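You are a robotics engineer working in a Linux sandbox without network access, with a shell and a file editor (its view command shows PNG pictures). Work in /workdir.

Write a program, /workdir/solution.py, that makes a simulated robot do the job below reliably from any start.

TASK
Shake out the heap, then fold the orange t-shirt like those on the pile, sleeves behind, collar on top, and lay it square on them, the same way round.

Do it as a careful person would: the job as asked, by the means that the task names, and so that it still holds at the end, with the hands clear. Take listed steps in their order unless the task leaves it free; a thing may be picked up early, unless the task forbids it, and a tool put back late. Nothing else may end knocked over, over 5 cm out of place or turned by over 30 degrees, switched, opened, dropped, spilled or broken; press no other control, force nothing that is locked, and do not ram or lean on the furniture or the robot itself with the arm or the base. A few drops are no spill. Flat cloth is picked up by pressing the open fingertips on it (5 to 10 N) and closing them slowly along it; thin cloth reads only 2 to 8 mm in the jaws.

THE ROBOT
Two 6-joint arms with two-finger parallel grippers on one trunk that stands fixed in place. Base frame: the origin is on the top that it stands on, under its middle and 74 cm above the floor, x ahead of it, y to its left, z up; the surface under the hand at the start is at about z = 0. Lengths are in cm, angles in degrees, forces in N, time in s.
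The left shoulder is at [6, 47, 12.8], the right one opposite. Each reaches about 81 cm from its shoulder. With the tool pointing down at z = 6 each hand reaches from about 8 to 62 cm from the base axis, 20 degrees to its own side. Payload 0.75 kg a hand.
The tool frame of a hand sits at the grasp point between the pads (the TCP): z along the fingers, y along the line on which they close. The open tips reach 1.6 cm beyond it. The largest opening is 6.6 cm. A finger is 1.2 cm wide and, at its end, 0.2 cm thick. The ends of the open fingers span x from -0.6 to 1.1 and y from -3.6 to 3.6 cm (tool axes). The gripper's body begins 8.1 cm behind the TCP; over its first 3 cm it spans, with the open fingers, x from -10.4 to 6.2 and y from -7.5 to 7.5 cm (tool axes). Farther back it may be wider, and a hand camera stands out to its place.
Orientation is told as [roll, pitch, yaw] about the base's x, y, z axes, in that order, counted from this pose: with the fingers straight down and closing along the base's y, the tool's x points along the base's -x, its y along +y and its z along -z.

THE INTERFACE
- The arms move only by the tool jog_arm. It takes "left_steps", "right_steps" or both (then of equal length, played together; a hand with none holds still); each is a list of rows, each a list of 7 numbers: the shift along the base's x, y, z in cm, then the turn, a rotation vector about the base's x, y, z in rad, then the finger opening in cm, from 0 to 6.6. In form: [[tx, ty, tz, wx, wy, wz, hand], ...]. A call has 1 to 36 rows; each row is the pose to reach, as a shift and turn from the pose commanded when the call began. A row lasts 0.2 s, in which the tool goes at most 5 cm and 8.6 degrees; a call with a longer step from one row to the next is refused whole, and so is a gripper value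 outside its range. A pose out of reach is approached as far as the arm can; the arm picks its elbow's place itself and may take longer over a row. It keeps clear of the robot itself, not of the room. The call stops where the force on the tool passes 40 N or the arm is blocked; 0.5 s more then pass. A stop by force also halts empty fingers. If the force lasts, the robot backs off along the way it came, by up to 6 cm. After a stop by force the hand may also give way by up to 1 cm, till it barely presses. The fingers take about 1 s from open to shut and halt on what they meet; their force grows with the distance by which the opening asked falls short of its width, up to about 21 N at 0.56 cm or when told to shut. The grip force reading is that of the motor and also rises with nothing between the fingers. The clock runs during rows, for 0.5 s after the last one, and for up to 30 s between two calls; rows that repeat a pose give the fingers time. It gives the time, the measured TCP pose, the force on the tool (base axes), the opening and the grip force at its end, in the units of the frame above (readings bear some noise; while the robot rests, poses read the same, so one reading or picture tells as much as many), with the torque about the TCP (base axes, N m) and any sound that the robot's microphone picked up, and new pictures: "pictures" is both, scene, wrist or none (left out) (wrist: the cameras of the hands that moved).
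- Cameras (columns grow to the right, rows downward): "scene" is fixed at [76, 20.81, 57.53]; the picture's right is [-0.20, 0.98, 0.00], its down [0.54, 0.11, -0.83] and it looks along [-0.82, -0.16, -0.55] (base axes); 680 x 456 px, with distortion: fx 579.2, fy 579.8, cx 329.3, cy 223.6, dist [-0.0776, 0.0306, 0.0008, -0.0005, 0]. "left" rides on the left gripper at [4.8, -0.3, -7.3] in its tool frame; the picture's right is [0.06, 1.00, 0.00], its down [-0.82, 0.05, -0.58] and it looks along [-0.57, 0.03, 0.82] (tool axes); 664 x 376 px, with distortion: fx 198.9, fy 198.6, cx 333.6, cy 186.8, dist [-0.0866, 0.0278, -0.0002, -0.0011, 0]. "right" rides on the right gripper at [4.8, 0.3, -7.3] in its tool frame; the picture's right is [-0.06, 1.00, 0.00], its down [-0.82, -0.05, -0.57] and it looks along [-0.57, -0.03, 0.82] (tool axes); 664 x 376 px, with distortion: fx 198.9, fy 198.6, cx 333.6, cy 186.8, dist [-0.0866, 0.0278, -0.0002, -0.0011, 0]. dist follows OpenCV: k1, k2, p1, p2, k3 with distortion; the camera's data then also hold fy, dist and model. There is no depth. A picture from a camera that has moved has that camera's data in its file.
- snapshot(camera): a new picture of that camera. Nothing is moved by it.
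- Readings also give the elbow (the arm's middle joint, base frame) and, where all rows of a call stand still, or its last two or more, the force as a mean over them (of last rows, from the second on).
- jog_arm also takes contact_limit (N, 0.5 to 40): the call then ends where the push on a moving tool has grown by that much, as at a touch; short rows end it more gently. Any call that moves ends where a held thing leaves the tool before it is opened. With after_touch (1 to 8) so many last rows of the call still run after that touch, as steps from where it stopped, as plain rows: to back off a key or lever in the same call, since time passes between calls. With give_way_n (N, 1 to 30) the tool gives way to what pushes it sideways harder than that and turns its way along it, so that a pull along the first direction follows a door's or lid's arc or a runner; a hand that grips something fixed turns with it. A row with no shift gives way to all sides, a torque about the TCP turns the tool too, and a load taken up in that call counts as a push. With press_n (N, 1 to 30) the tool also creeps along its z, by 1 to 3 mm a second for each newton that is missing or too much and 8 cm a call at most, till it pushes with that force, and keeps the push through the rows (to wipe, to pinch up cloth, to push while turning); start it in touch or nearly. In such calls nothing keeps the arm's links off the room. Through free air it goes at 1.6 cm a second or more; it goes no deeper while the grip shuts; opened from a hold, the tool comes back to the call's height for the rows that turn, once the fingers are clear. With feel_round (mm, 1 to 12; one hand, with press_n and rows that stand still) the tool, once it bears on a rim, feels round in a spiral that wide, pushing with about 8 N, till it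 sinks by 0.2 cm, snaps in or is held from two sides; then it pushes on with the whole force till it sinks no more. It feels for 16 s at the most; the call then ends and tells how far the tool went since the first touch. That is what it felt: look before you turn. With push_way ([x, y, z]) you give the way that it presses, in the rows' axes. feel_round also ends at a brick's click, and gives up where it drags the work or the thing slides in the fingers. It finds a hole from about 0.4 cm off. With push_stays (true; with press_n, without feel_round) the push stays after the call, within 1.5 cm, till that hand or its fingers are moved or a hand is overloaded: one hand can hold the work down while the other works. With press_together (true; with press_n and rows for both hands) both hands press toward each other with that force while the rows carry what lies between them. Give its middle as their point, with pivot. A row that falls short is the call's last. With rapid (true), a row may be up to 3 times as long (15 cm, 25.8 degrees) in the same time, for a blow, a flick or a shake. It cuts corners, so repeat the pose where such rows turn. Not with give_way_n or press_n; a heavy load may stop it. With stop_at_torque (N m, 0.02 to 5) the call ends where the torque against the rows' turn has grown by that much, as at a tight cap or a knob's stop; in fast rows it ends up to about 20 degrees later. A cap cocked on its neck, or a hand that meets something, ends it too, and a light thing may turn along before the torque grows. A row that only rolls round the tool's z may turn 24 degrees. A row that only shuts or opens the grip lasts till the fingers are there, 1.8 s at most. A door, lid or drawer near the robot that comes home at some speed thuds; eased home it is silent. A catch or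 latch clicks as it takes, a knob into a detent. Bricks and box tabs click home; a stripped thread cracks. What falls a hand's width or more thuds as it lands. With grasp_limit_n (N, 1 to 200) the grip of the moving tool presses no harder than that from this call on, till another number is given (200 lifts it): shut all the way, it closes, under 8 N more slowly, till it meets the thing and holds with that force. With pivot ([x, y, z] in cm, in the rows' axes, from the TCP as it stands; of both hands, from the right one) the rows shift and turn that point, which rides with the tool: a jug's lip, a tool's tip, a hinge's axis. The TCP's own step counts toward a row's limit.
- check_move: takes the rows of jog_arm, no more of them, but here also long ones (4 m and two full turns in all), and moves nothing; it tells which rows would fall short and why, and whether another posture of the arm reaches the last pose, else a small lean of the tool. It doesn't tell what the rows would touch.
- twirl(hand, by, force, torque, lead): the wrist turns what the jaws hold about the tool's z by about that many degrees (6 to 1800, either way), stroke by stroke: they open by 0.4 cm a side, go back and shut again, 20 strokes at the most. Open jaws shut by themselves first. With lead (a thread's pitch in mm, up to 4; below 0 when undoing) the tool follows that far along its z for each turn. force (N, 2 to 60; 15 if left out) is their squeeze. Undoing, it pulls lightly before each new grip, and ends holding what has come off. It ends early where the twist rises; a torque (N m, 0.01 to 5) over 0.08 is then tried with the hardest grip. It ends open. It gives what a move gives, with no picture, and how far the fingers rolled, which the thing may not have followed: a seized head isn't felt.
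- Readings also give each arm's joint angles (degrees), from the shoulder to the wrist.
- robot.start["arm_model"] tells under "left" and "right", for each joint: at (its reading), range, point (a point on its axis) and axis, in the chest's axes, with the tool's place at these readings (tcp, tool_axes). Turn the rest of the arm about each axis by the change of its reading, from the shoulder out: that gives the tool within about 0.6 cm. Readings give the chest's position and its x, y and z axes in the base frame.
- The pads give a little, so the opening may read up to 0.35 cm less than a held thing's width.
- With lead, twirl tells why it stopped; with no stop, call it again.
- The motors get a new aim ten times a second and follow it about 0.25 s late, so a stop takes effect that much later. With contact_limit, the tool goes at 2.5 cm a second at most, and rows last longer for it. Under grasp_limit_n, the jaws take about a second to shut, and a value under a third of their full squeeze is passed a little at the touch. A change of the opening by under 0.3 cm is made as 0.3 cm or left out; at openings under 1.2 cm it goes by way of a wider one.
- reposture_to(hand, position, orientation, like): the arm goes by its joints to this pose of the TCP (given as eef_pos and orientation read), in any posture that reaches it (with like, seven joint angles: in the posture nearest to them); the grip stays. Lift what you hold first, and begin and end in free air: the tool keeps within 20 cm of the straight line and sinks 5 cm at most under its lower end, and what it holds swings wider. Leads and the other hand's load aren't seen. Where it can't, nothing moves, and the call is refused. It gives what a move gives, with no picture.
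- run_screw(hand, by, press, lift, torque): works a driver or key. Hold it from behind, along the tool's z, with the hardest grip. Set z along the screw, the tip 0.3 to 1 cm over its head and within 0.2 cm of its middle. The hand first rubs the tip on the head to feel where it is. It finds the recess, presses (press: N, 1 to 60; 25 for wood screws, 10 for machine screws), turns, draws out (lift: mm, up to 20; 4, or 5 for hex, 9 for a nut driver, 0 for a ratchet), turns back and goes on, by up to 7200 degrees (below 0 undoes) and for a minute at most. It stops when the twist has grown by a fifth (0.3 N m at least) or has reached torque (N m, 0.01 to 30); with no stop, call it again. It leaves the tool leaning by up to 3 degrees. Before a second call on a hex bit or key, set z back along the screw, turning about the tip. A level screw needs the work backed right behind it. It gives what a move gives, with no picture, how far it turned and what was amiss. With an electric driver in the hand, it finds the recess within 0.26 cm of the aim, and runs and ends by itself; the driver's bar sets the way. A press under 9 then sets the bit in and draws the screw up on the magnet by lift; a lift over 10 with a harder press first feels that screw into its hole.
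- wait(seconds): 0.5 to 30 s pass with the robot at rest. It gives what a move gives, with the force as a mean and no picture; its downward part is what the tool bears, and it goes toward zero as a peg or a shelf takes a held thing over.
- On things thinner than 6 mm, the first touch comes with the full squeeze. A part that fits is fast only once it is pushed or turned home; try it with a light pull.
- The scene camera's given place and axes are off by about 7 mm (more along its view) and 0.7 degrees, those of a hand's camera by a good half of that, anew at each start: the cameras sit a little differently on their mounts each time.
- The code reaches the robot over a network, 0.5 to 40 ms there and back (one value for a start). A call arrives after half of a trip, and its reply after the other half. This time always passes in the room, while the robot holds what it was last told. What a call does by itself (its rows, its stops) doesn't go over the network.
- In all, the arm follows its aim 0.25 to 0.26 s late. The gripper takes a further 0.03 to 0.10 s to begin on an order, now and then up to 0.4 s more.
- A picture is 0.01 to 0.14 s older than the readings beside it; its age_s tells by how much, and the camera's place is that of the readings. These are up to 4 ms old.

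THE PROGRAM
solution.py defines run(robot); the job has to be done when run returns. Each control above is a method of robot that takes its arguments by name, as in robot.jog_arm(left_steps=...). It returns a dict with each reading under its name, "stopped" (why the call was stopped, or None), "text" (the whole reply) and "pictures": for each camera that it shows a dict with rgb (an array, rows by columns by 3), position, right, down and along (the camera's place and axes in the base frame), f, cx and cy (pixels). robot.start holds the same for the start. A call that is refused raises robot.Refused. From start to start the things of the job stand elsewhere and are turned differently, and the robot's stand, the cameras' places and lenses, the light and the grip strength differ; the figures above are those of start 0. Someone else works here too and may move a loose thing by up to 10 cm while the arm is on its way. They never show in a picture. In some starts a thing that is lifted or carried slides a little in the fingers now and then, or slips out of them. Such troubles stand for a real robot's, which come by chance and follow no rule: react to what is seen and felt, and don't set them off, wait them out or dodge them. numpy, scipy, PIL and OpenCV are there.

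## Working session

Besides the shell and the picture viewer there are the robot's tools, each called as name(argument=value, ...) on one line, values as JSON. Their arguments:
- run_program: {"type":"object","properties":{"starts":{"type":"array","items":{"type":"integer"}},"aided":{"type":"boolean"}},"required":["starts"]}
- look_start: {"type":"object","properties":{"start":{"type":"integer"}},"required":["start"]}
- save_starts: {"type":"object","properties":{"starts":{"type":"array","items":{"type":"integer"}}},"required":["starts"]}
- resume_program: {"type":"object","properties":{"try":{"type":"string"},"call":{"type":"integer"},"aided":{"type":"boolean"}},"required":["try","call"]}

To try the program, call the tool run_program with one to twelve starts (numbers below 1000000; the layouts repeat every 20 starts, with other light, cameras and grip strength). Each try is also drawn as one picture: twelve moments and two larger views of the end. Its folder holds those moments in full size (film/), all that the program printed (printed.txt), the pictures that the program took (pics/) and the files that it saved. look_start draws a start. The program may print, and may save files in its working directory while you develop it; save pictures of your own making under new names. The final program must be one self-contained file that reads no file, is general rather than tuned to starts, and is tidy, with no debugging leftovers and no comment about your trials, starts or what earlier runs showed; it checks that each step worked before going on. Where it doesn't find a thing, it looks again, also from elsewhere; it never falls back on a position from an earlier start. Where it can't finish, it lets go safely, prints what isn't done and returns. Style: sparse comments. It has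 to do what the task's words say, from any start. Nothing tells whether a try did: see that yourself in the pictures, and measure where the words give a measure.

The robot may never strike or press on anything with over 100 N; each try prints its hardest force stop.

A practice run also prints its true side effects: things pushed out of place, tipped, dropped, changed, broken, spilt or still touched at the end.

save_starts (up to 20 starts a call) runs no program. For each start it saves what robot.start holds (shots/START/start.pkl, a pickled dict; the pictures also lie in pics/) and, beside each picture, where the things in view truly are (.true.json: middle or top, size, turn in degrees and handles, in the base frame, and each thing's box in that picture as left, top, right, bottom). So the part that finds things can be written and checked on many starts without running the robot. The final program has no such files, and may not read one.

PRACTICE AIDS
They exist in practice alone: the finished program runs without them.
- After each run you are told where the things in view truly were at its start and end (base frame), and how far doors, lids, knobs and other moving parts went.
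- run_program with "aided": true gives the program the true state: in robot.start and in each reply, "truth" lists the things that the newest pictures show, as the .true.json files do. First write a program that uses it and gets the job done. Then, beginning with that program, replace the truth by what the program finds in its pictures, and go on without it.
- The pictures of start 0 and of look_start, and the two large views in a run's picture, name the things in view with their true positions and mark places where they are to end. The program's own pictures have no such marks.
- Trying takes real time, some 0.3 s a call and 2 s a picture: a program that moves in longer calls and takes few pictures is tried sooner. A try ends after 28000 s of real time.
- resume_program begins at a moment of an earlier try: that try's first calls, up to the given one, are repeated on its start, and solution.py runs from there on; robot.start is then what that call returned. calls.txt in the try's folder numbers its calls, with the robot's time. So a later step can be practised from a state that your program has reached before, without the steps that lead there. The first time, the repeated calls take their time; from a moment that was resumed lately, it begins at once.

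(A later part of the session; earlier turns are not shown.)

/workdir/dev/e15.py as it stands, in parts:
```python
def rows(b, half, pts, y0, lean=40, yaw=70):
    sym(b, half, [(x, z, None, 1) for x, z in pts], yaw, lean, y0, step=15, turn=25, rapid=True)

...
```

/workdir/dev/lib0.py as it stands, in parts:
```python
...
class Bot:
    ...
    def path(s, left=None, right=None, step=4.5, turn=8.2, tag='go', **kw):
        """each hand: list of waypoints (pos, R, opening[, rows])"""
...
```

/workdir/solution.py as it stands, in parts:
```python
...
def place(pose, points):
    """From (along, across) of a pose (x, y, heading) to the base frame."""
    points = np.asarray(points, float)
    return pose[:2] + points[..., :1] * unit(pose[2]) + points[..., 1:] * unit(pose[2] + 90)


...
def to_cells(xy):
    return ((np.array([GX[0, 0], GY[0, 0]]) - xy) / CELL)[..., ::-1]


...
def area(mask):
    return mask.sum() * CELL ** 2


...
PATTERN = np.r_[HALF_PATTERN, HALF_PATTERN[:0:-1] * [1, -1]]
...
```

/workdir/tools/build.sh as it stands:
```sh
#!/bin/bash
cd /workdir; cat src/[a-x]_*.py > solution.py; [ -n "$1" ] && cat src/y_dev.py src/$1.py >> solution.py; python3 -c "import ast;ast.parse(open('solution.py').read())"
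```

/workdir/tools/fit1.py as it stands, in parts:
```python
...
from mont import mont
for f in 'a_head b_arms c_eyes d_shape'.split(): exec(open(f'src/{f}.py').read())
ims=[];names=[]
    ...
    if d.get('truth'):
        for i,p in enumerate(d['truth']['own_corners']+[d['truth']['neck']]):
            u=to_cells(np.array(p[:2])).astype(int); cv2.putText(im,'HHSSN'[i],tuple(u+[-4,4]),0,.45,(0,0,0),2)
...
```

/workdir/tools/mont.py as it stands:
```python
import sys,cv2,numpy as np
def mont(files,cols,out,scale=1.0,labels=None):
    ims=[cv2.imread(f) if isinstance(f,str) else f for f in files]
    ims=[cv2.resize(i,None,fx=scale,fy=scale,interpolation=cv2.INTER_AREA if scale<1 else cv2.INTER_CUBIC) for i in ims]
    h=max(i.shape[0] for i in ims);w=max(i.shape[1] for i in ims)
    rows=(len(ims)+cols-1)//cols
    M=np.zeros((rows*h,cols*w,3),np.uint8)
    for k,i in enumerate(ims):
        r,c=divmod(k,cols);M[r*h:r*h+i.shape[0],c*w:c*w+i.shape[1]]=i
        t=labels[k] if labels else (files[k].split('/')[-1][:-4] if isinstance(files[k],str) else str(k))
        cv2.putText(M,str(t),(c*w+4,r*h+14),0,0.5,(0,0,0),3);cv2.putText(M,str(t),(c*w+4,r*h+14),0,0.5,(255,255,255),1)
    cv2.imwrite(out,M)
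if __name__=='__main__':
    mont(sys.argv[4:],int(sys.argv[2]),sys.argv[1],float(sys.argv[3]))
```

run_program(starts=[0,1,2,3,4,5,6,7,8,9,12,13], aided=true)

```text
start 0: the program ran to its end; ended at 234 s after 81 calls; force stops 0; side effects: none; picture: runs/029_start0/film.png
truly, at the start (base frame, cm): orange t-shirt middle [29.5, 8.0, 3.2], its own corners (two of the hem, then the upper outer ends) [[22.5, 7.8, 0.2], [28.6, 7.9, 0.2], [32.5, -1.6, 0.1], [23.8, 16.0, 0.5]], the middle of its top edge [37.9, 8.2, 0.3], 19% lying open; folded orange t-shirt middle [34.8, 32.9, 3.1], turned -85.0 degrees; trailer nozzle middle [35.0, -28.8, 1.7], turned -90.0 degrees; folded orange t-shirt middle [35.0, 32.3, 1.0], turned -88.0 degrees; nozzle cap middle [30.2, -28.8, 1.0], turned -90.0 degrees; trailer lid middle [40.8, -28.8, 1.3], turned -90.0 degrees; slip trailer bottle middle [48.5, -28.8, 4.2], turned -90.0 degrees
truly, at the end (base frame, cm): orange t-shirt middle [41.1, -4.5, 1.4], its own corners (two of the hem, then the upper outer ends) [[20.7, 12.7, 1.1], [43.9, -2.6, 3.9], [62.3, -12.4, 0.9], [41.6, 0.0, 0.8]], the middle of its top edge [51.7, -15.7, 1.1], 36% lying open; slip trailer bottle middle [48.5, -28.8, 4.2], turned -90.0 degrees; trailer lid middle [40.8, -28.8, 1.3], turned -90.0 degrees; trailer nozzle middle [35.0, -28.8, 1.7], turned -90.0 degrees; nozzle cap middle [30.2, -28.8, 1.0], turned -90.0 degrees; folded orange t-shirt middle [34.8, 32.9, 3.1], turned -85.0 degrees; folded orange t-shirt middle [35.0, 32.3, 1.0], turned -88.0 degrees; purple towel middle [40.4, -45.8, 2.4], its own corners [[32.3, -47.5, 0.7], [42.9, -38.2, 0.8], [54.0, -48.1, 0.7], [34.3, -56.0, 1.0]], 30% lying open;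 teal tray middle [42.0, -46.5, 2.0], turned 0.0 degrees

start 1: the program ran to its end; ended at 256 s after 91 calls; force stops 0; side effects: none; picture: runs/029_start1/film.png
truly, at the start (base frame, cm): orange t-shirt middle [23.5, 7.0, 3.2], its own corners (two of the hem, then the upper outer ends) [[30.5, 7.2, 0.2], [24.4, 7.1, 0.2], [20.5, 16.6, 0.1], [29.2, -1.1, 0.5]], the middle of its top edge [15.1, 6.8, 0.3], 19% lying open; slip trailer bottle middle [43.5, -28.8, 4.2], turned -90.0 degrees; trailer lid middle [35.8, -28.8, 1.3], turned -90.0 degrees; trailer nozzle middle [30.0, -28.8, 1.7], turned -90.0 degrees; nozzle cap middle [25.2, -28.8, 1.0], turned -90.0 degrees; folded orange t-shirt middle [29.5, 39.7, 3.1], turned -104.0 degrees; folded orange t-shirt middle [29.1, 38.7, 1.0], turned -106.0 degrees
truly, at the end (base frame, cm): orange t-shirt middle [31.2, -0.8, 0.8], its own corners (two of the hem, then the upper outer ends) [[52.5, 15.2, 0.2], [52.4, -16.1, 1.1], [24.2, -19.7, 0.1], [22.4, 18.7, 0.6]], the middle of its top edge [16.2, 0.0, 0.2], 81% lying open; slip trailer bottle middle [43.5, -28.8, 4.2], turned -90.0 degrees; trailer lid middle [35.8, -28.8, 1.3], turned -90.0 degrees; trailer nozzle middle [30.0, -28.8, 1.7], turned -90.0 degrees; nozzle cap middle [25.2, -28.8, 1.0], turned -90.0 degrees; folded orange t-shirt middle [29.5, 39.7, 3.1], turned -104.0 degrees; folded orange t-shirt middle [29.1, 38.7, 1.0], turned -106.0 degrees; purple towel middle [35.4, -45.8, 2.4], its own corners [[27.3, -47.5, 0.7], [37.9, -38.2, 0.8], [49.0, -48.1, 0.7], [29.3, -56.0, 1.0]], 30% lying open; teal tray middle [37.0, -46.5, 2.0], turned 0.0 degrees; shirt basket middle [57.3, 46.8, 3.0], turned -86.0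 degrees
truly, parts that move: clay scale tare button slides from 0 (shut) to 2 (open) mm: -0 at the start, -0 to -0 on the way, -0 at the end

start 2: the program crashed; ended at 180 s after 69 calls; force stops 0; side effects: none; picture: runs/029_start2/film.png
truly, at the start (base frame, cm): orange t-shirt middle [29.5, -2.0, 3.2], its own corners (two of the hem, then the upper outer ends) [[22.5, -2.2, 0.2], [28.6, -2.1, 0.2], [32.5, -11.6, 0.1], [23.8, 6.0, 0.5]], the middle of its top edge [37.9, -1.8, 0.3], 19% lying open; folded orange t-shirt middle [35.4, 35.0, 3.1], turned -110.0 degrees; folded orange t-shirt middle [34.8, 34.6, 1.0], turned -113.0 degrees; nozzle cap middle [30.2, -38.8, 1.0], turned -90.0 degrees; trailer nozzle middle [35.0, -38.8, 1.7], turned -90.0 degrees; trailer lid middle [40.8, -38.8, 1.3], turned -90.0 degrees; slip trailer bottle middle [48.5, -38.8, 4.2], turned -90.0 degrees; shirt basket middle [64.1, 34.2, 3.0], turned -88.0 degrees
truly, at the end (base frame, cm): orange t-shirt middle [37.3, -1.0, 3.3], its own corners (two of the hem, then the upper outer ends) [[33.4, -3.2, 0.6], [36.9, 9.1, 0.1], [39.2, 10.5, 4.0], [39.8, -17.9, 1.6]], the middle of its top edge [40.6, -2.7, 1.3], 21% lying open; slip trailer bottle middle [48.5, -38.8, 4.2], turned -90.0 degrees; trailer nozzle middle [35.0, -38.8, 1.7], turned -90.0 degrees; trailer lid middle [40.8, -38.8, 1.3], turned -90.0 degrees; nozzle cap middle [30.2, -38.8, 1.0], turned -90.0 degrees
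(sight, held, step)
  File "solution.py", line 693, in open_step
    return self.lay_face_down(sight, touches, length)
           ~~~~~~~~~~~~~~~~~~^^^^^^^^^^^^^^^^^^^^^^^^
  File "solution.py", line 686, in lay_face_down
    return self.spread(touches, max(15, end - length - 3), end)
           ~~~~~~~~~~~^^^^^^^^^^^^^^^^^^^^^^^^^^^^^^^^^^^^^^^^^
  File "solution.py", line 609, in spread
    self.shake(HANDS)
    ~~~~~~~~~~^^^^^^^
  File "solution.py", line 569, in shake
    self.arms.move(ways, step=14, rapid=True)
    ~~~~~~~~~~~~~~^^^^^^^^^^^^^^^^^^^^^^^^^^^
  File "solution.py", line 186, in move
    return self.move({h: [r[h] for r in rest[len(rest) > 1:]] for h in ways}, step, retries - 1, **options)
           ~~~~~~~~~^^^^^^^^^^^^^^^^^^^^^^^^^^^^^^^^^^^^^^^^^^^^^^^^^^^^^^^^^^^^^^^^^^^^^^^^^^^^^^^^^^^^^^^
  File "solution.py", line 186, in move
    return self.move({h: [r[h] for r in rest[len(rest) > 1:]] for h in ways}, step, retries - 1, **options)
           ~~~~~~~~~^^^^^^^^^^^^^^^^^^^^^^^^^^^^^^^^^^^^^^^^^^^^^^^^^^^^^^^^^^^^^^^^^^^^^^^^^^^^^^^^^^^^^^^
  File "solution.py", line 188, in move
    raise Trouble('a pose is out of reach')
<run_path>.Trouble: a pose is out of reach

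During handling of the above exception, another exception occurred:

Traceback (most recent call last):
  File "solution.py", line 782, in run
    job.let_go({h: np.zeros(2) for h in HANDS if job.arms.opening[h] < 1} or {'left': np.zeros(2)})
    ~~~~~~~~~~^^^^^^^^^^^^^^^^^^^^^^^^^^^^^^^^^^^^^^^^^^^^^^^^^^^^^^^^^^^^^^^^^^^^^^^^^^^^^^^^^^^^^
  File "solution.py", line 565, in let_go
    self.arms.move(ways)
    ~~~~~~~~~~~~~~^^^^^^
  File "solution.py", line 186, in move
    return self.move({h: [r[h] for r in rest[len(rest) > 1:]] for h in ways}, step, retries - 1, **options)
           ~~~~~~~~~^^^^^^^^^^^^^^^^^^^^^^^^^^^^^^^^^^^^^^^^^^^^^^^^^^^^^^^^^^^^^^^^^^^^^^^^^^^^^^^^^^^^^^^
  File "solution.py", line 186, in move
    return self.move({h: [r[h] for r in rest[len(rest) > 1:]] for h in ways}, step, retries - 1, **options)
           ~~~~~~~~~^^^^^^^^^^^^^^^^^^^^^^^^^^^^^^^^^^^^^^^^^^^^^^^^^^^^^^^^^^^^^^^^^^^^^^^^^^^^^^^^^^^^^^^
  File "solution.py", line 188, in move
    raise Trouble('a pose is out of reach')
<run_path>.Trouble: a pose is out of reach

start 3: the program ran to its end; ended at 259 s after 94 calls; force stops 0; side effects: none; picture: runs/029_start3/film.png
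truly, at the start (base frame, cm): orange t-shirt middle [28.8, -0.8, 3.2], its own corners (two of the hem, then the upper outer ends) [[29.7, 2.5, 0.1], [31.0, -3.3, 0.2], [30.9, -12.8, 0.1], [23.6, 3.8, 0.1]], the middle of its top edge [29.8, -2.5, 5.5], 19% lying open; folded orange t-shirt middle [32.7, 32.8, 3.1], turned -96.0 degrees; folded orange t-shirt middle [32.5, 31.4, 1.0], turned -99.0 degrees; nozzle cap middle [30.2, -38.8, 1.0], turned -90.0 degrees; trailer nozzle middle [35.0, -38.8, 1.7], turned -90.0 degrees; trailer lid middle [40.8, -38.8, 1.3], turned -90.0 degrees; slip trailer bottle middle [48.5, -38.8, 4.2], turned -90.0 degrees; shirt basket middle [61.6, 35.9, 3.0], turned -87.0 degrees
truly, at the end (base frame, cm): orange t-shirt middle [43.2, -2.6, 0.6], its own corners (two of the hem, then the upper outer ends) [[64.8, 10.7, 0.4], [64.6, -17.4, 0.5], [30.3, -13.7, 1.0], [34.0, 12.8, 0.6]], the middle of its top edge [24.7, -2.1, 1.0], 83% lying open; nozzle cap middle [30.2, -38.8, 1.0], turned -90.0 degrees; folded orange t-shirt middle [32.7, 32.8, 3.1], turned -96.0 degrees; trailer nozzle middle [35.0, -38.8, 1.7], turned -90.0 degrees; folded orange t-shirt middle [32.5, 31.4, 1.0], turned -99.0 degrees; trailer lid middle [40.8, -38.8, 1.3], turned -90.0 degrees; slip trailer bottle middle [48.5, -38.8, 4.2], turned -90.0 degrees

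start 4: the program ran to its end; ended at 233 s after 82 calls; force stops 0; side effects: none; picture: runs/029_start4/film.png
truly, at the start (base frame, cm): orange t-shirt middle [24.2, 0.8, 3.2], its own corners (two of the hem, then the upper outer ends) [[23.3, -2.5, 0.1], [22.0, 3.3, 0.2], [22.1, 12.8, 0.1], [29.4, -3.8, 0.1]], the middle of its top edge [23.2, 2.5, 5.5], 19% lying open; folded orange t-shirt middle [29.6, 30.7, 3.1], turned -87.0 degrees; folded orange t-shirt middle [29.7, 30.0, 1.0], turned -90.0 degrees; trailer nozzle middle [30.0, -33.8, 1.7], turned -90.0 degrees; trailer lid middle [35.8, -33.8, 1.3], turned -90.0 degrees; slip trailer bottle middle [43.5, -33.8, 4.2], turned -90.0 degrees; nozzle cap middle [25.2, -33.8, 1.0], turned -90.0 degrees; shirt basket middle [58.7, 41.5, 3.0], turned -89.0 degrees; purple towel middle [35.4, -50.8, 2.4], its own corners [[27.3, -52.5, 0.7], [37.9, -43.2, 0.8], [49.0, -53.1, 0.7], [29.3, -61.0, 1.0]], 30% lying open
truly, at the end (base frame, cm): orange t-shirt middle [33.6, -2.5, 0.6], its own corners (two of the hem, then the upper outer ends) [[13.4, -18.5, 0.8], [11.6, 8.1, 0.3], [40.7, 11.7, 0.5], [44.9, -16.0, 0.6]], the middle of its top edge [53.1, -0.6, 0.2], 85% lying open; slip trailer bottle middle [43.5, -33.8, 4.2], turned -90.0 degrees; trailer lid middle [35.8, -33.8, 1.3], turned -90.0 degrees; trailer nozzle middle [30.0, -33.8, 1.7], turned -90.0 degrees; folded orange t-shirt middle [29.6, 30.7, 3.1], turned -87.0 degrees; nozzle cap middle [25.2, -33.8, 1.0], turned -90.0 degrees; folded orange t-shirt middle [29.7, 30.0, 1.0], turned -90.0 degrees; purple towel middle [35.4, -50.8, 2.4], its own corners [[27.3, -52.5, 0.7], [37.9, -43.2, 0.8], [49.0, -53.1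, 0.7], [29.3, -61.0, 1.0]], 30% lying open; teal tray middle [37.0, -51.5, 2.0], turned 0.0 degrees; shirt basket middle [58.7, 41.5, 3.0], turned -89.0 degrees

start 5: the program ran to its end; ended at 260 s after 88 calls; force stops 1, the hardest at 40 N; side effects: none; picture: runs/029_start5/film.png
truly, at the start (base frame, cm): orange t-shirt middle [29.2, 5.8, 3.2], its own corners (two of the hem, then the upper outer ends) [[28.3, 2.5, 0.1], [27.0, 8.3, 0.2], [27.1, 17.8, 0.1], [34.4, 1.2, 0.1]], the middle of its top edge [28.2, 7.5, 5.5], 19% lying open; folded orange t-shirt middle [32.6, 45.7, 3.1], turned -79.0 degrees; folded orange t-shirt middle [32.8, 45.5, 1.0], turned -81.0 degrees; nozzle cap middle [30.2, -28.8, 1.0], turned -90.0 degrees; trailer nozzle middle [35.0, -28.8, 1.7], turned -90.0 degrees; trailer lid middle [40.8, -28.8, 1.3], turned -90.0 degrees; slip trailer bottle middle [48.5, -28.8, 4.2], turned -90.0 degrees; shirt basket middle [61.8, 43.5, 3.0], turned -91.0 degrees
truly, at the end (base frame, cm): orange t-shirt middle [30.3, -1.9, 1.0], its own corners (two of the hem, then the upper outer ends) [[33.5, 13.9, 0.2], [24.6, 11.6, 1.1], [16.3, -11.7, 1.3], [48.8, 4.7, 0.1]], the middle of its top edge [35.9, -17.3, 0.2], 62% lying open; slip trailer bottle middle [48.5, -28.8, 4.2], turned -90.0 degrees; trailer lid middle [40.8, -28.8, 1.3], turned -90.0 degrees; trailer nozzle middle [35.0, -28.8, 1.7], turned -90.0 degrees; nozzle cap middle [30.2, -28.8, 1.0], turned -90.0 degrees; purple towel middle [40.4, -45.8, 2.4], its own corners [[32.3, -47.5, 0.7], [42.9, -38.2, 0.8], [54.0, -48.1, 0.7], [34.3, -56.0, 1.0]], 30% lying open; folded orange t-shirt middle [32.6, 45.7, 3.1], turned -79.0 degrees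; folded orange t-shirt middle [32.8, 45.5, 1.0], turned -81.0 degrees; teal tray middle [42.0, -46.5, 2.0], turned 0.0 degrees; shirt basket middle [61.8, 43.5, 3.0], turned -91.0 degrees

start 6: the program ran to its end; ended at 265 s after 89 calls; force stops 0; side effects: none; picture: runs/029_start6/film.png
truly, at the start (base frame, cm): orange t-shirt middle [28.5, 2.0, 3.2], its own corners (two of the hem, then the upper outer ends) [[35.5, 2.2, 0.2], [29.4, 2.1, 0.2], [25.5, 11.6, 0.1], [34.2, -6.1, 0.5]], the middle of its top edge [20.1, 1.8, 0.3], 19% lying open; folded orange t-shirt middle [31.6, 38.4, 3.1], turned -85.0 degrees; trailer nozzle middle [35.0, -33.8, 1.7], turned -90.0 degrees; nozzle cap middle [30.2, -33.8, 1.0], turned -90.0 degrees; folded orange t-shirt middle [31.8, 37.8, 1.0], turned -88.0 degrees; trailer lid middle [40.8, -33.8, 1.3], turned -90.0 degrees; slip trailer bottle middle [48.5, -33.8, 4.2], turned -90.0 degrees
truly, at the end (base frame, cm): orange t-shirt middle [30.6, 3.6, 0.8], its own corners (two of the hem, then the upper outer ends) [[56.2, 2.8, 0.4], [41.5, -14.9, 1.1], [22.9, -6.2, 1.8], [41.6, 11.3, 1.7]], the middle of its top edge [16.9, 11.9, 3.7], 65% lying open; slip trailer bottle middle [48.5, -33.8, 4.2], turned -90.0 degrees; trailer lid middle [40.8, -33.8, 1.3], turned -90.0 degrees; trailer nozzle middle [35.0, -33.8, 1.7], turned -90.0 degrees; nozzle cap middle [30.2, -33.8, 1.0], turned -90.0 degrees; folded orange t-shirt middle [31.6, 38.4, 3.1], turned -85.0 degrees; folded orange t-shirt middle [31.8, 37.8, 1.0], turned -88.0 degrees; shirt basket middle [62.0, 42.4, 3.0], turned -91.0 degrees; purple towel middle [40.4, -50.8, 2.4], its own corners [[32.3, -52.5, 0.7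], [42.9, -43.2, 0.8], [54.0, -53.1, 0.7], [34.3, -61.0, 1.0]], 30% lying open

start 7: the program ran to its end; ended at 231 s after 85 calls; force stops 0; side effects: none; picture: runs/029_start7/film.png
truly, at the start (base frame, cm): orange t-shirt middle [23.8, -0.8, 3.2], its own corners (two of the hem, then the upper outer ends) [[24.7, 2.5, 0.1], [26.0, -3.3, 0.2], [25.9, -12.8, 0.1], [18.6, 3.8, 0.1]], the middle of its top edge [24.8, -2.5, 5.5], 19% lying open; slip trailer bottle middle [43.5, -38.8, 4.2], turned -90.0 degrees; purple towel middle [35.5, -55.8, 2.4], its own corners [[27.3, -57.4, 0.7], [37.9, -48.2, 0.8], [49.0, -58.1, 0.7], [29.3, -66.0, 1.0]], 30% lying open; trailer lid middle [35.8, -38.8, 1.3], turned -90.0 degrees; teal tray middle [37.0, -56.5, 2.0], turned 0.0 degrees; trailer nozzle middle [30.0, -38.8, 1.7], turned -90.0 degrees; nozzle cap middle [25.2, -38.8, 1.0], turned -90.0 degrees; folded orange t-shirt middle [26.7, 33.8, 3.1], turned -73.0 degrees; folded orange t-shirt middle [27.0, 33.4, 1.0], turned -75.0 degrees; shirt basket middle [59.6, 34.0, 3.0], turned -94.0 degrees; clay pat middle [81.0, -47.5, 13.4], turned -79.0 degrees; clay pat middle [81.0, -40.0, 13.4], turned -79.0 degrees; clay pat middle [81.0, -55.0, 13.4], turned -81.0 degrees
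truly, at the end (base frame, cm): orange t-shirt middle [32.5, -3.9, 0.5], its own corners (two of the hem, then the upper outer ends) [[55.5, 9.9, 0.3], [53.6, -20.0, 0.6], [22.3, -10.3, 1.6], [23.8, 15.3, 0.1]], the middle of its top edge [17.7, -4.4, 0.2], 85% lying open; slip trailer bottle middle [43.5, -38.8, 4.2], turned -90.0 degrees; trailer lid middle [35.8, -38.8, 1.3], turned -90.0 degrees; trailer nozzle middle [30.0, -38.8, 1.7], turned -90.0 degrees; folded orange t-shirt middle [26.7, 33.8, 3.1], turned -73.0 degrees; nozzle cap middle [25.2, -38.8, 1.0], turned -90.0 degrees; folded orange t-shirt middle [27.0, 33.4, 1.0], turned -75.0 degrees; shirt basket middle [59.6, 34.0, 3.0], turned -94.0 degrees; purple towel middle [35.5, -55.8, 2.4], its own corners [[27.3, -57.4, 0.7], [37.9, -48.2, 0.8], [49.0, -58.1, 0.7], [29.3, -66.0, 1.0]], 30% lying open

start 8: the program crashed; ended at 141 s after 53 calls; force stops 0; side effects: none; picture: runs/029_start8/film.png
truly, at the start (base frame, cm): orange t-shirt middle [28.5, -3.0, 3.2], its own corners (two of the hem, then the upper outer ends) [[35.5, -2.8, 0.2], [29.4, -2.9, 0.2], [25.5, 6.6, 0.1], [34.2, -11.1, 0.5]], the middle of its top edge [20.1, -3.2, 0.3], 19% lying open; folded orange t-shirt middle [32.2, 26.0, 3.1], turned -71.0 degrees; folded orange t-shirt middle [32.5, 25.5, 1.0], turned -74.0 degrees; nozzle cap middle [30.2, -38.8, 1.0], turned -90.0 degrees; trailer nozzle middle [35.0, -38.8, 1.7], turned -90.0 degrees; trailer lid middle [40.8, -38.8, 1.3], turned -90.0 degrees; slip trailer bottle middle [48.5, -38.8, 4.2], turned -90.0 degrees
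truly, at the end (base frame, cm): orange t-shirt middle [37.0, -9.4, 2.9], its own corners (two of the hem, then the upper outer ends) [[33.0, -7.6, 0.3], [43.2, -20.3, 0.2], [30.1, -18.9, 4.4], [35.7, -1.8, 0.8]], the middle of its top edge [32.0, -2.0, 2.5], 21% lying open
Traceback (most recent call last):
  File "solution.py", line 779, in run
    held = job.open_step(sight, held, step)
  File "solution.py", line 698, in open_step
    return self.spread(touches, 60, 17)
           ~~~~~~~~~~~^^^^^^^^^^^^^^^^^
  File "solution.py", line 606, in spread
    self.stretch()
    ~~~~~~~~~~~~^^
  File "solution.py", line 583, in stretch
    self.arms.move({hand: [Way(rows=8)]}, press_n=2, push_way=[0, SIDE[hand], 0])
    ~~~~~~~~~~~~~~^^^^^^^^^^^^^^^^^^^^^^^^^^^^^^^^^^^^^^^^^^^^^^^^^^^^^^^^^^^^^^^
  File "solution.py", line 186, in move
    return self.move({h: [r[h] for r in rest[len(rest) > 1:]] for h in ways}, step, retries - 1, **options)
           ~~~~~~~~~^^^^^^^^^^^^^^^^^^^^^^^^^^^^^^^^^^^^^^^^^^^^^^^^^^^^^^^^^^^^^^^^^^^^^^^^^^^^^^^^^^^^^^^
  File "solution.py", line 186, in move
    return self.move({h: [r[h] for r in rest[len(rest) > 1:]] for h in ways}, step, retries - 1, **options)
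           ~~~~~~~~~^^^^^^^^^^^^^^^^^^^^^^^^^^^^^^^^^^^^^^^^^^^^^^^^^^^^^^^^^^^^^^^^^^^^^^^^^^^^^^^^^^^^^^^
  File "solution.py", line 188, in move
    raise Trouble('a pose is out of reach')
<run_path>.Trouble: a pose is out of reach

During handling of the above exception, another exception occurred:

Traceback (most recent call last):
  File "solution.py", line 782, in run
    job.let_go({h: np.zeros(2) for h in HANDS if job.arms.opening[h] < 1} or {'left': np.zeros(2)})
    ~~~~~~~~~~^^^^^^^^^^^^^^^^^^^^^^^^^^^^^^^^^^^^^^^^^^^^^^^^^^^^^^^^^^^^^^^^^^^^^^^^^^^^^^^^^^^^^
  File "solution.py", line 565, in let_go
    self.arms.move(ways)
    ~~~~~~~~~~~~~~^^^^^^
  File "solution.py", line 186, in move
    return self.move({h: [r[h] for r in rest[len(rest) > 1:]] for h in ways}, step, retries - 1, **options)
           ~~~~~~~~~^^^^^^^^^^^^^^^^^^^^^^^^^^^^^^^^^^^^^^^^^^^^^^^^^^^^^^^^^^^^^^^^^^^^^^^^^^^^^^^^^^^^^^^
  File "solution.py", line 186, in move
    return self.move({h: [r[h] for r in rest[len(rest) > 1:]] for h in ways}, step, retries - 1, **options)
           ~~~~~~~~~^^^^^^^^^^^^^^^^^^^^^^^^^^^^^^^^^^^^^^^^^^^^^^^^^^^^^^^^^^^^^^^^^^^^^^^^^^^^^^^^^^^^^^^
  File "solution.py", line 188, in move
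    raise Trouble('a pose is out of reach')
<run_path>.Trouble: a pose is out of reach

start 9: the program ran to its end; ended at 260 s after 86 calls; force stops 0; side effects: none; picture: runs/029_start9/film.png
truly, at the start (base frame, cm): orange t-shirt middle [18.5, -3.0, 3.2], its own corners (two of the hem, then the upper outer ends) [[25.5, -2.8, 0.2], [19.4, -2.9, 0.2], [15.5, 6.6, 0.1], [24.2, -11.0, 0.5]], the middle of its top edge [10.1, -3.2, 0.3], 19% lying open; slip trailer bottle middle [38.5, -38.8, 4.2], turned -90.0 degrees; purple towel middle [30.5, -55.8, 2.4], its own corners [[22.3, -57.4, 0.7], [32.9, -48.2, 0.8], [44.0, -58.1, 0.7], [24.3, -66.0, 1.0]], 30% lying open; trailer lid middle [30.8, -38.8, 1.3], turned -90.0 degrees; teal tray middle [32.0, -56.5, 2.0], turned 0.0 degrees; trailer nozzle middle [25.0, -38.8, 1.7], turned -90.0 degrees; folded orange t-shirt middle [25.5, 26.5, 3.1], turned -78.0 degrees; folded orange t-shirt middle [25.7, 26.3, 1.0], turned -80.0 degrees; nozzle cap middle [20.2, -38.8, 1.0], turned -90.0 degrees; shirt basket middle [54.0, 32.7, 3.0], turned -95.0 degrees; clay pat middle [76.0, -47.5, 13.4], turned -79.0 degrees; clay pat middle [76.0, -40.0, 13.4], turned -79.0 degrees; clay pat middle [76.0, -55.0, 13.4], turned -81.0 degrees; round sponge middle [77.0, -66.0, 13.4]
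truly, at the end (base frame, cm): orange t-shirt middle [30.8, -11.6, 0.8], its own corners (two of the hem, then the upper outer ends) [[47.8, 1.6, 1.1], [51.4, -12.6, 0.1], [31.0, -17.7, 1.9], [14.6, 1.9, 0.8]], the middle of its top edge [18.2, -16.0, 1.4], 70% lying open; slip trailer bottle middle [38.5, -38.8, 4.2], turned -90.0 degrees; trailer lid middle [30.8, -38.8, 1.3], turned -90.0 degrees; trailer nozzle middle [25.0, -38.8, 1.7], turned -90.0 degrees; folded orange t-shirt middle [25.5, 26.5, 3.1], turned -78.0 degrees; nozzle cap middle [20.2, -38.8, 1.0], turned -90.0 degrees; folded orange t-shirt middle [25.7, 26.3, 1.0], turned -80.0 degrees; shirt basket middle [54.0, 32.7, 3.0], turned -95.0 degrees; purple towel middle [30.5, -55.8, 2.4], its own corners [[22.3, -57.4, 0.7], [32.9, -48.2, 0.8], [44.0, -58.1, 0.7], [24.3, -66.0, 1.0]], 30% lying open; clay pat middle [76.0, -40.0, 13.4], turned -79.0 degrees; teal tray middle [32.0, -56.5, 2.0], turned 0.0 degrees; clay pat middle [76.0, -47.5, 13.4], turned -79.0 degrees

start 12: the program crashed; ended at 137 s after 57 calls; force stops 0; side effects: none; picture: runs/029_start12/film.png
truly, at the start (base frame, cm): orange t-shirt middle [29.5, -2.0, 3.2], its own corners (two of the hem, then the upper outer ends) [[22.5, -2.2, 0.2], [28.6, -2.1, 0.2], [32.5, -11.6, 0.1], [23.8, 6.0, 0.5]], the middle of its top edge [37.9, -1.8, 0.3], 19% lying open; folded orange t-shirt middle [31.8, 26.6, 3.1], turned -68.0 degrees; folded orange t-shirt middle [32.1, 25.8, 1.0], turned -71.0 degrees; nozzle cap middle [30.2, -38.8, 1.0], turned -90.0 degrees; trailer nozzle middle [35.0, -38.8, 1.7], turned -90.0 degrees; trailer lid middle [40.8, -38.8, 1.3], turned -90.0 degrees; slip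 trailer bottle middle [48.5, -38.8, 4.2], turned -90.0 degrees
truly, at the end (base frame, cm): orange t-shirt middle [35.1, -23.8, 3.0], its own corners (two of the hem, then the upper outer ends) [[37.2, -34.3, 0.2], [35.9, -33.2, 0.2], [37.2, -6.8, 0.1], [34.5, -36.1, 0.9]], the middle of its top edge [31.1, -25.3, 0.3], 22% lying open; slip trailer bottle middle [48.5, -38.8, 4.2], turned -90.0 degrees; trailer nozzle middle [35.0, -38.8, 1.7], turned -90.0 degrees; trailer lid middle [40.8, -38.8, 1.3], turned -90.0 degrees; nozzle cap middle [30.2, -38.8, 1.0], turned -90.0 degrees
Traceback (most recent call last):
  File "solution.py", line 779, in run
    held = job.open_step(sight, held, step)
  File "solution.py", line 698, in open_step
    return self.spread(touches, 60, 17)
           ~~~~~~~~~~~^^^^^^^^^^^^^^^^^
  File "solution.py", line 609, in spread
    self.shake(HANDS)
    ~~~~~~~~~~^^^^^^^
  File "solution.py", line 569, in shake
    self.arms.move(ways, step=14, rapid=True)
    ~~~~~~~~~~~~~~^^^^^^^^^^^^^^^^^^^^^^^^^^^
  File "solution.py", line 186, in move
    return self.move({h: [r[h] for r in rest[len(rest) > 1:]] for h in ways}, step, retries - 1, **options)
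           ~~~~~~~~~^^^^^^^^^^^^^^^^^^^^^^^^^^^^^^^^^^^^^^^^^^^^^^^^^^^^^^^^^^^^^^^^^^^^^^^^^^^^^^^^^^^^^^^
  File "solution.py", line 186, in move
    return self.move({h: [r[h] for r in rest[len(rest) > 1:]] for h in ways}, step, retries - 1, **options)
           ~~~~~~~~~^^^^^^^^^^^^^^^^^^^^^^^^^^^^^^^^^^^^^^^^^^^^^^^^^^^^^^^^^^^^^^^^^^^^^^^^^^^^^^^^^^^^^^^
  File "solution.py", line 188, in move
    raise Trouble('a pose is out of reach')
<run_path>.Trouble: a pose is out of reach

During handling of the above exception, another exception occurred:

Traceback (most recent call last):
  File "solution.py", line 782, in run
    job.let_go({h: np.zeros(2) for h in HANDS if job.arms.opening[h] < 1} or {'left': np.zeros(2)})
    ~~~~~~~~~~^^^^^^^^^^^^^^^^^^^^^^^^^^^^^^^^^^^^^^^^^^^^^^^^^^^^^^^^^^^^^^^^^^^^^^^^^^^^^^^^^^^^^
  File "solution.py", line 565, in let_go
    self.arms.move(ways)
    ~~~~~~~~~~~~~~^^^^^^
  File "solution.py", line 186, in move
    return self.move({h: [r[h] for r in rest[len(rest) > 1:]] for h in ways}, step, retries - 1, **options)
           ~~~~~~~~~^^^^^^^^^^^^^^^^^^^^^^^^^^^^^^^^^^^^^^^^^^^^^^^^^^^^^^^^^^^^^^^^^^^^^^^^^^^^^^^^^^^^^^^
  File "solution.py", line 186, in move
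    return self.move({h: [r[h] for r in rest[len(rest) > 1:]] for h in ways}, step, retries - 1, **options)
           ~~~~~~~~~^^^^^^^^^^^^^^^^^^^^^^^^^^^^^^^^^^^^^^^^^^^^^^^^^^^^^^^^^^^^^^^^^^^^^^^^^^^^^^^^^^^^^^^
  File "solution.py", line 188, in move
    raise Trouble('a pose is out of reach')
<run_path>.Trouble: a pose is out of reach

start 13: the program ran to its end; ended at 257 s after 93 calls; force stops 0; side effects: none; picture: runs/029_start13/film.png
truly, at the start (base frame, cm): orange t-shirt middle [29.2, 5.8, 3.2], its own corners (two of the hem, then the upper outer ends) [[28.3, 2.5, 0.1], [27.0, 8.3, 0.2], [27.1, 17.8, 0.1], [34.4, 1.2, 0.1]], the middle of its top edge [28.2, 7.5, 5.5], 19% lying open; trailer nozzle middle [35.0, -28.8, 1.7], turned -90.0 degrees; nozzle cap middle [30.2, -28.8, 1.0], turned -90.0 degrees; trailer lid middle [40.8, -28.8, 1.3], turned -90.0 degrees; slip trailer bottle middle [48.5, -28.8, 4.2], turned -90.0 degrees; folded orange t-shirt middle [32.5, 44.8, 3.1], turned -107.0 degrees; folded orange t-shirt middle [32.1, 44.1, 1.0], turned -110.0 degrees
truly, at the end (base frame, cm): orange t-shirt middle [32.0, 0.0, 0.6], its own corners (two of the hem, then the upper outer ends) [[47.1, 15.8, 0.2], [53.5, -11.7, 0.2], [24.0, -23.9, 1.0], [19.7, 22.3, 1.6]], the middle of its top edge [23.0, -2.0, 0.8], 83% lying open; slip trailer bottle middle [48.5, -28.8, 4.2], turned -90.0 degrees; trailer lid middle [40.8, -28.8, 1.3], turned -90.0 degrees; trailer nozzle middle [35.0, -28.8, 1.7], turned -90.0 degrees; nozzle cap middle [30.2, -28.8, 1.0], turned -90.0 degrees; purple towel middle [40.4, -45.8, 2.4], its own corners [[32.3, -47.5, 0.7], [42.9, -38.2, 0.8], [54.0, -48.1, 0.7],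 [34.3, -56.0, 1.0]], 30% lying open; folded orange t-shirt middle [32.5, 44.8, 3.1], turned -107.0 degrees; folded orange t-shirt middle [32.1, 44.1, 1.0], turned -110.0 degrees; teal tray middle [42.0, -46.5, 2.0], turned 0.0 degrees
```

```bash
cd /workdir
cat > tools/seq.py <<'P'
# usage: seq.py RUNGLOB [scale] ; env K=starts, A/B = first/last survey, COLS
import sys,glob,pickle,os
sys.path[:0]=['tools']
from mont import mont
for f in 'a_head b_arms c_eyes d_shape'.split(): exec(open(f'src/{f}.py').read())
E=os.environ.get; rows=[]
for d in sorted(glob.glob('runs/'+sys.argv[1]),key=lambda s:(s.split('_start')[0],int(s.split('start')[1]))):
    k=d.split('start')[1]
    if E('K') and k not in E('K').split(','): continue
    r=[]
    for f in sorted(glob.glob(d+'/o[0-9]*.pkl'))[int(E('A',0)):int(E('B',99))]:
        D=pickle.load(open(f,'rb')); im=cv2.imread(f[:-3]+'png')
        c=lambda p: tuple(int(v) for v in np.round(to_cells(np.array(p[:2],float))))
        if D['score']>.5: cv2.polylines(im,[np.round(to_cells(place(D['pose'],PATTERN))).astype(np.int32)],True,(0,255,0))
        if D.get('truth') and not E('NT'):
            for i,p in enumerate(D['truth']['own_corners']+[D['truth']['neck']]): cv2.putText(im,'HHSSN'[i],tuple(np.array(c(p))+[-4,4]),0,.45,(0,0,0),2)
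        for m in D['marks']:
            if m[0]=='line': cv2.arrowedLine(im,c(m[1]),c(m[2]),(0,255,255),1)
            else: cv2.line(im,c(m[1]-2.2*m[2]),c(m[1]+2.2*m[2]),(255,255,255) if m[0]=='left' else (255,255,0),2)
        y0=c([0,D['lane']])[0]
        r.append((im[25:335,y0-150:y0+150],f"{k} {os.path.basename(f)[1:4]} {D['score']:.2f} {area(D['mask']):.0f}"))
    rows.append(r)
n=max(len(r) for r in rows)
if E('COLS'): a=sum(rows,[]); n=int(E('COLS'))
else: a=sum([r+[(np.zeros((10,10,3),np.uint8),'')]*(n-len(r)) for r in rows],[])
mont([x[0] for x in a],n,'v/a.png',float(sys.argv[2]) if len(sys.argv)>2 else .7,[x[1] for x in a])
P
for d in runs/029*; do echo $d $(tail -1 $d/calls.txt); grep -h 'PILE\|MAT\|TROUBLE' $d/log.txt | cut -c1-120; done; cat runs/029*/log.txt | grep -h '^      >' | sed -E 's/[0-9.]+/N/g' | cut -c1-160 | sort | uniq -c | sort -rn | head; K=0,1,2,3,4,5 python3 tools/seq.py '029*' .7
```

```text
runs/029_start0 81 233.7 s jog_arm
PILE [34.1 32.9  3.5] [21.9 18.2  3.6] true ([34.8, 32.9, 3.1], 5.0)
MAT [42.2  2.3  0.1 47.9 54.9] -1.161723947174087
TROUBLE a pose is out of reach
runs/029_start1 91 255.6 s jog_arm
PILE [ 30.   40.4 -15. ] [22.3 18.4  3.6] true ([29.5, 39.7, 3.1], -14.0)
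MAT [37.4  2.5 -1.2 48.2 55.2] 0.0
runs/029_start12 57 137.1 s jog_arm
PILE [31.4 26.5 20.4] [22.2 18.   3.5] true ([31.8, 26.6, 3.1], 22.0)
MAT [41.6 -7.9 -1.1 48.  55.2] -10.334098065901273
TROUBLE a pose is out of reach
runs/029_start13 93 256.5 s jog_arm
PILE [ 32.3  45.7 -18.1] [22.4 18.9  3.4] true ([32.5, 44.8, 3.1], -17.0)
MAT [41.5  2.7 -1.3 48.2 55.6] 0.0
runs/029_start2 69 179.6 s jog_arm
PILE [ 34.3  35.  -18.5] [22.1 18.5  3.4] true ([35.4, 35.0, 3.1], -20.0)
MAT [42.5 -7.7  0.8 48.2 55.5] -4.169516440537712
TROUBLE a pose is out of reach
runs/029_start3 94 259.0 s jog_arm
PILE [32.2 32.7 -5.7] [22.4 18.6  3.4] true ([32.7, 32.8, 3.1], -6.0)
MAT [41.7 -7.5 -0.6 47.8 54.8] -4.01977883371714
runs/029_start4 82 232.6 s jog_arm
PILE [28.9 30.3  4.4] [22.3 18.1  3.4] true ([29.6, 30.7, 3.1], 3.0)
MAT [37.3 -2.4  0.9 47.3 54.2] -4.051572630009382
TROUBLE stopped in row 6 (left hand): the held thing left the tool; the commanded pose is now the measured one
runs/029_start5 88 259.9 s jog_arm
PILE [31.1 45.9 12.1] [21.6 17.8  4.3] true ([32.6, 45.7, 3.1], 11.0)
MAT [41.9  2.7  0.4 48.3 55.4] 0.0
TROUBLE stopped in row 4 (left hand): the force on the tool passed its limit at 40 N (the readings are from after the st
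runs/029_start6 89 264.6 s jog_arm
PILE [31.1 38.4  4.7] [22.4 18.5  3.6] true ([31.6, 38.4, 3.1], 5.0)
MAT [42.2 -2.8 -0.2 48.3 55.3] 0.0
runs/029_start7 85 230.8 s jog_arm
PILE [26.6 34.4 16.6] [22.3 18.2  3.8] true ([26.7, 33.8, 3.1], 17.0)
MAT [36.9 -7.4 -1.  48.3 55.6] -3.9064954996878765
TROUBLE a pose is out of reach
runs/029_start8 53 141.3 s jog_arm
PILE [31.8 26.7 19. ] [22.3 18.1  3.6] true ([32.2, 26.0, 3.1], 19.0)
MAT [42.3 -7.  -0.1 48.2 55.2] -10.033196014988452
TROUBLE a pose is out of reach
runs/029_start9 86 260.2 s jog_arm
PILE [23.4 26.4 14.7] [22.2 18.   3.4] true ([25.5, 26.5, 3.1], 12.0)
MAT [31.8 -6.9  2.3 47.3 54.2] -9.585989654362365
TROUBLE the jaws are empty
     31       > left hand out of reach, approached as far as the arm can: row N (row N: the arm is stretched; short by N cm and N degrees)
     22       > left hand out of reach, approached as far as the arm can: row N (row N: joint N at its end (N is at the shoulder); short by N cm and N degrees)
     17       > right hand out of reach, approached as far as the arm can: row N (row N: the arm is stretched; short by N cm and N degrees)
      6       > right hand out of reach, approached as far as the arm can: row N (row N: joint N at its end (N is at the shoulder); short by N cm and N degrees)
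      1       > stopped in row N (left hand): the held thing left the tool; the commanded pose is now the measured one
      1       > stopped in row N (left hand): the force on the tool passed its limit at N N (the readings are from after the stop); the commanded pose is now the measur
```

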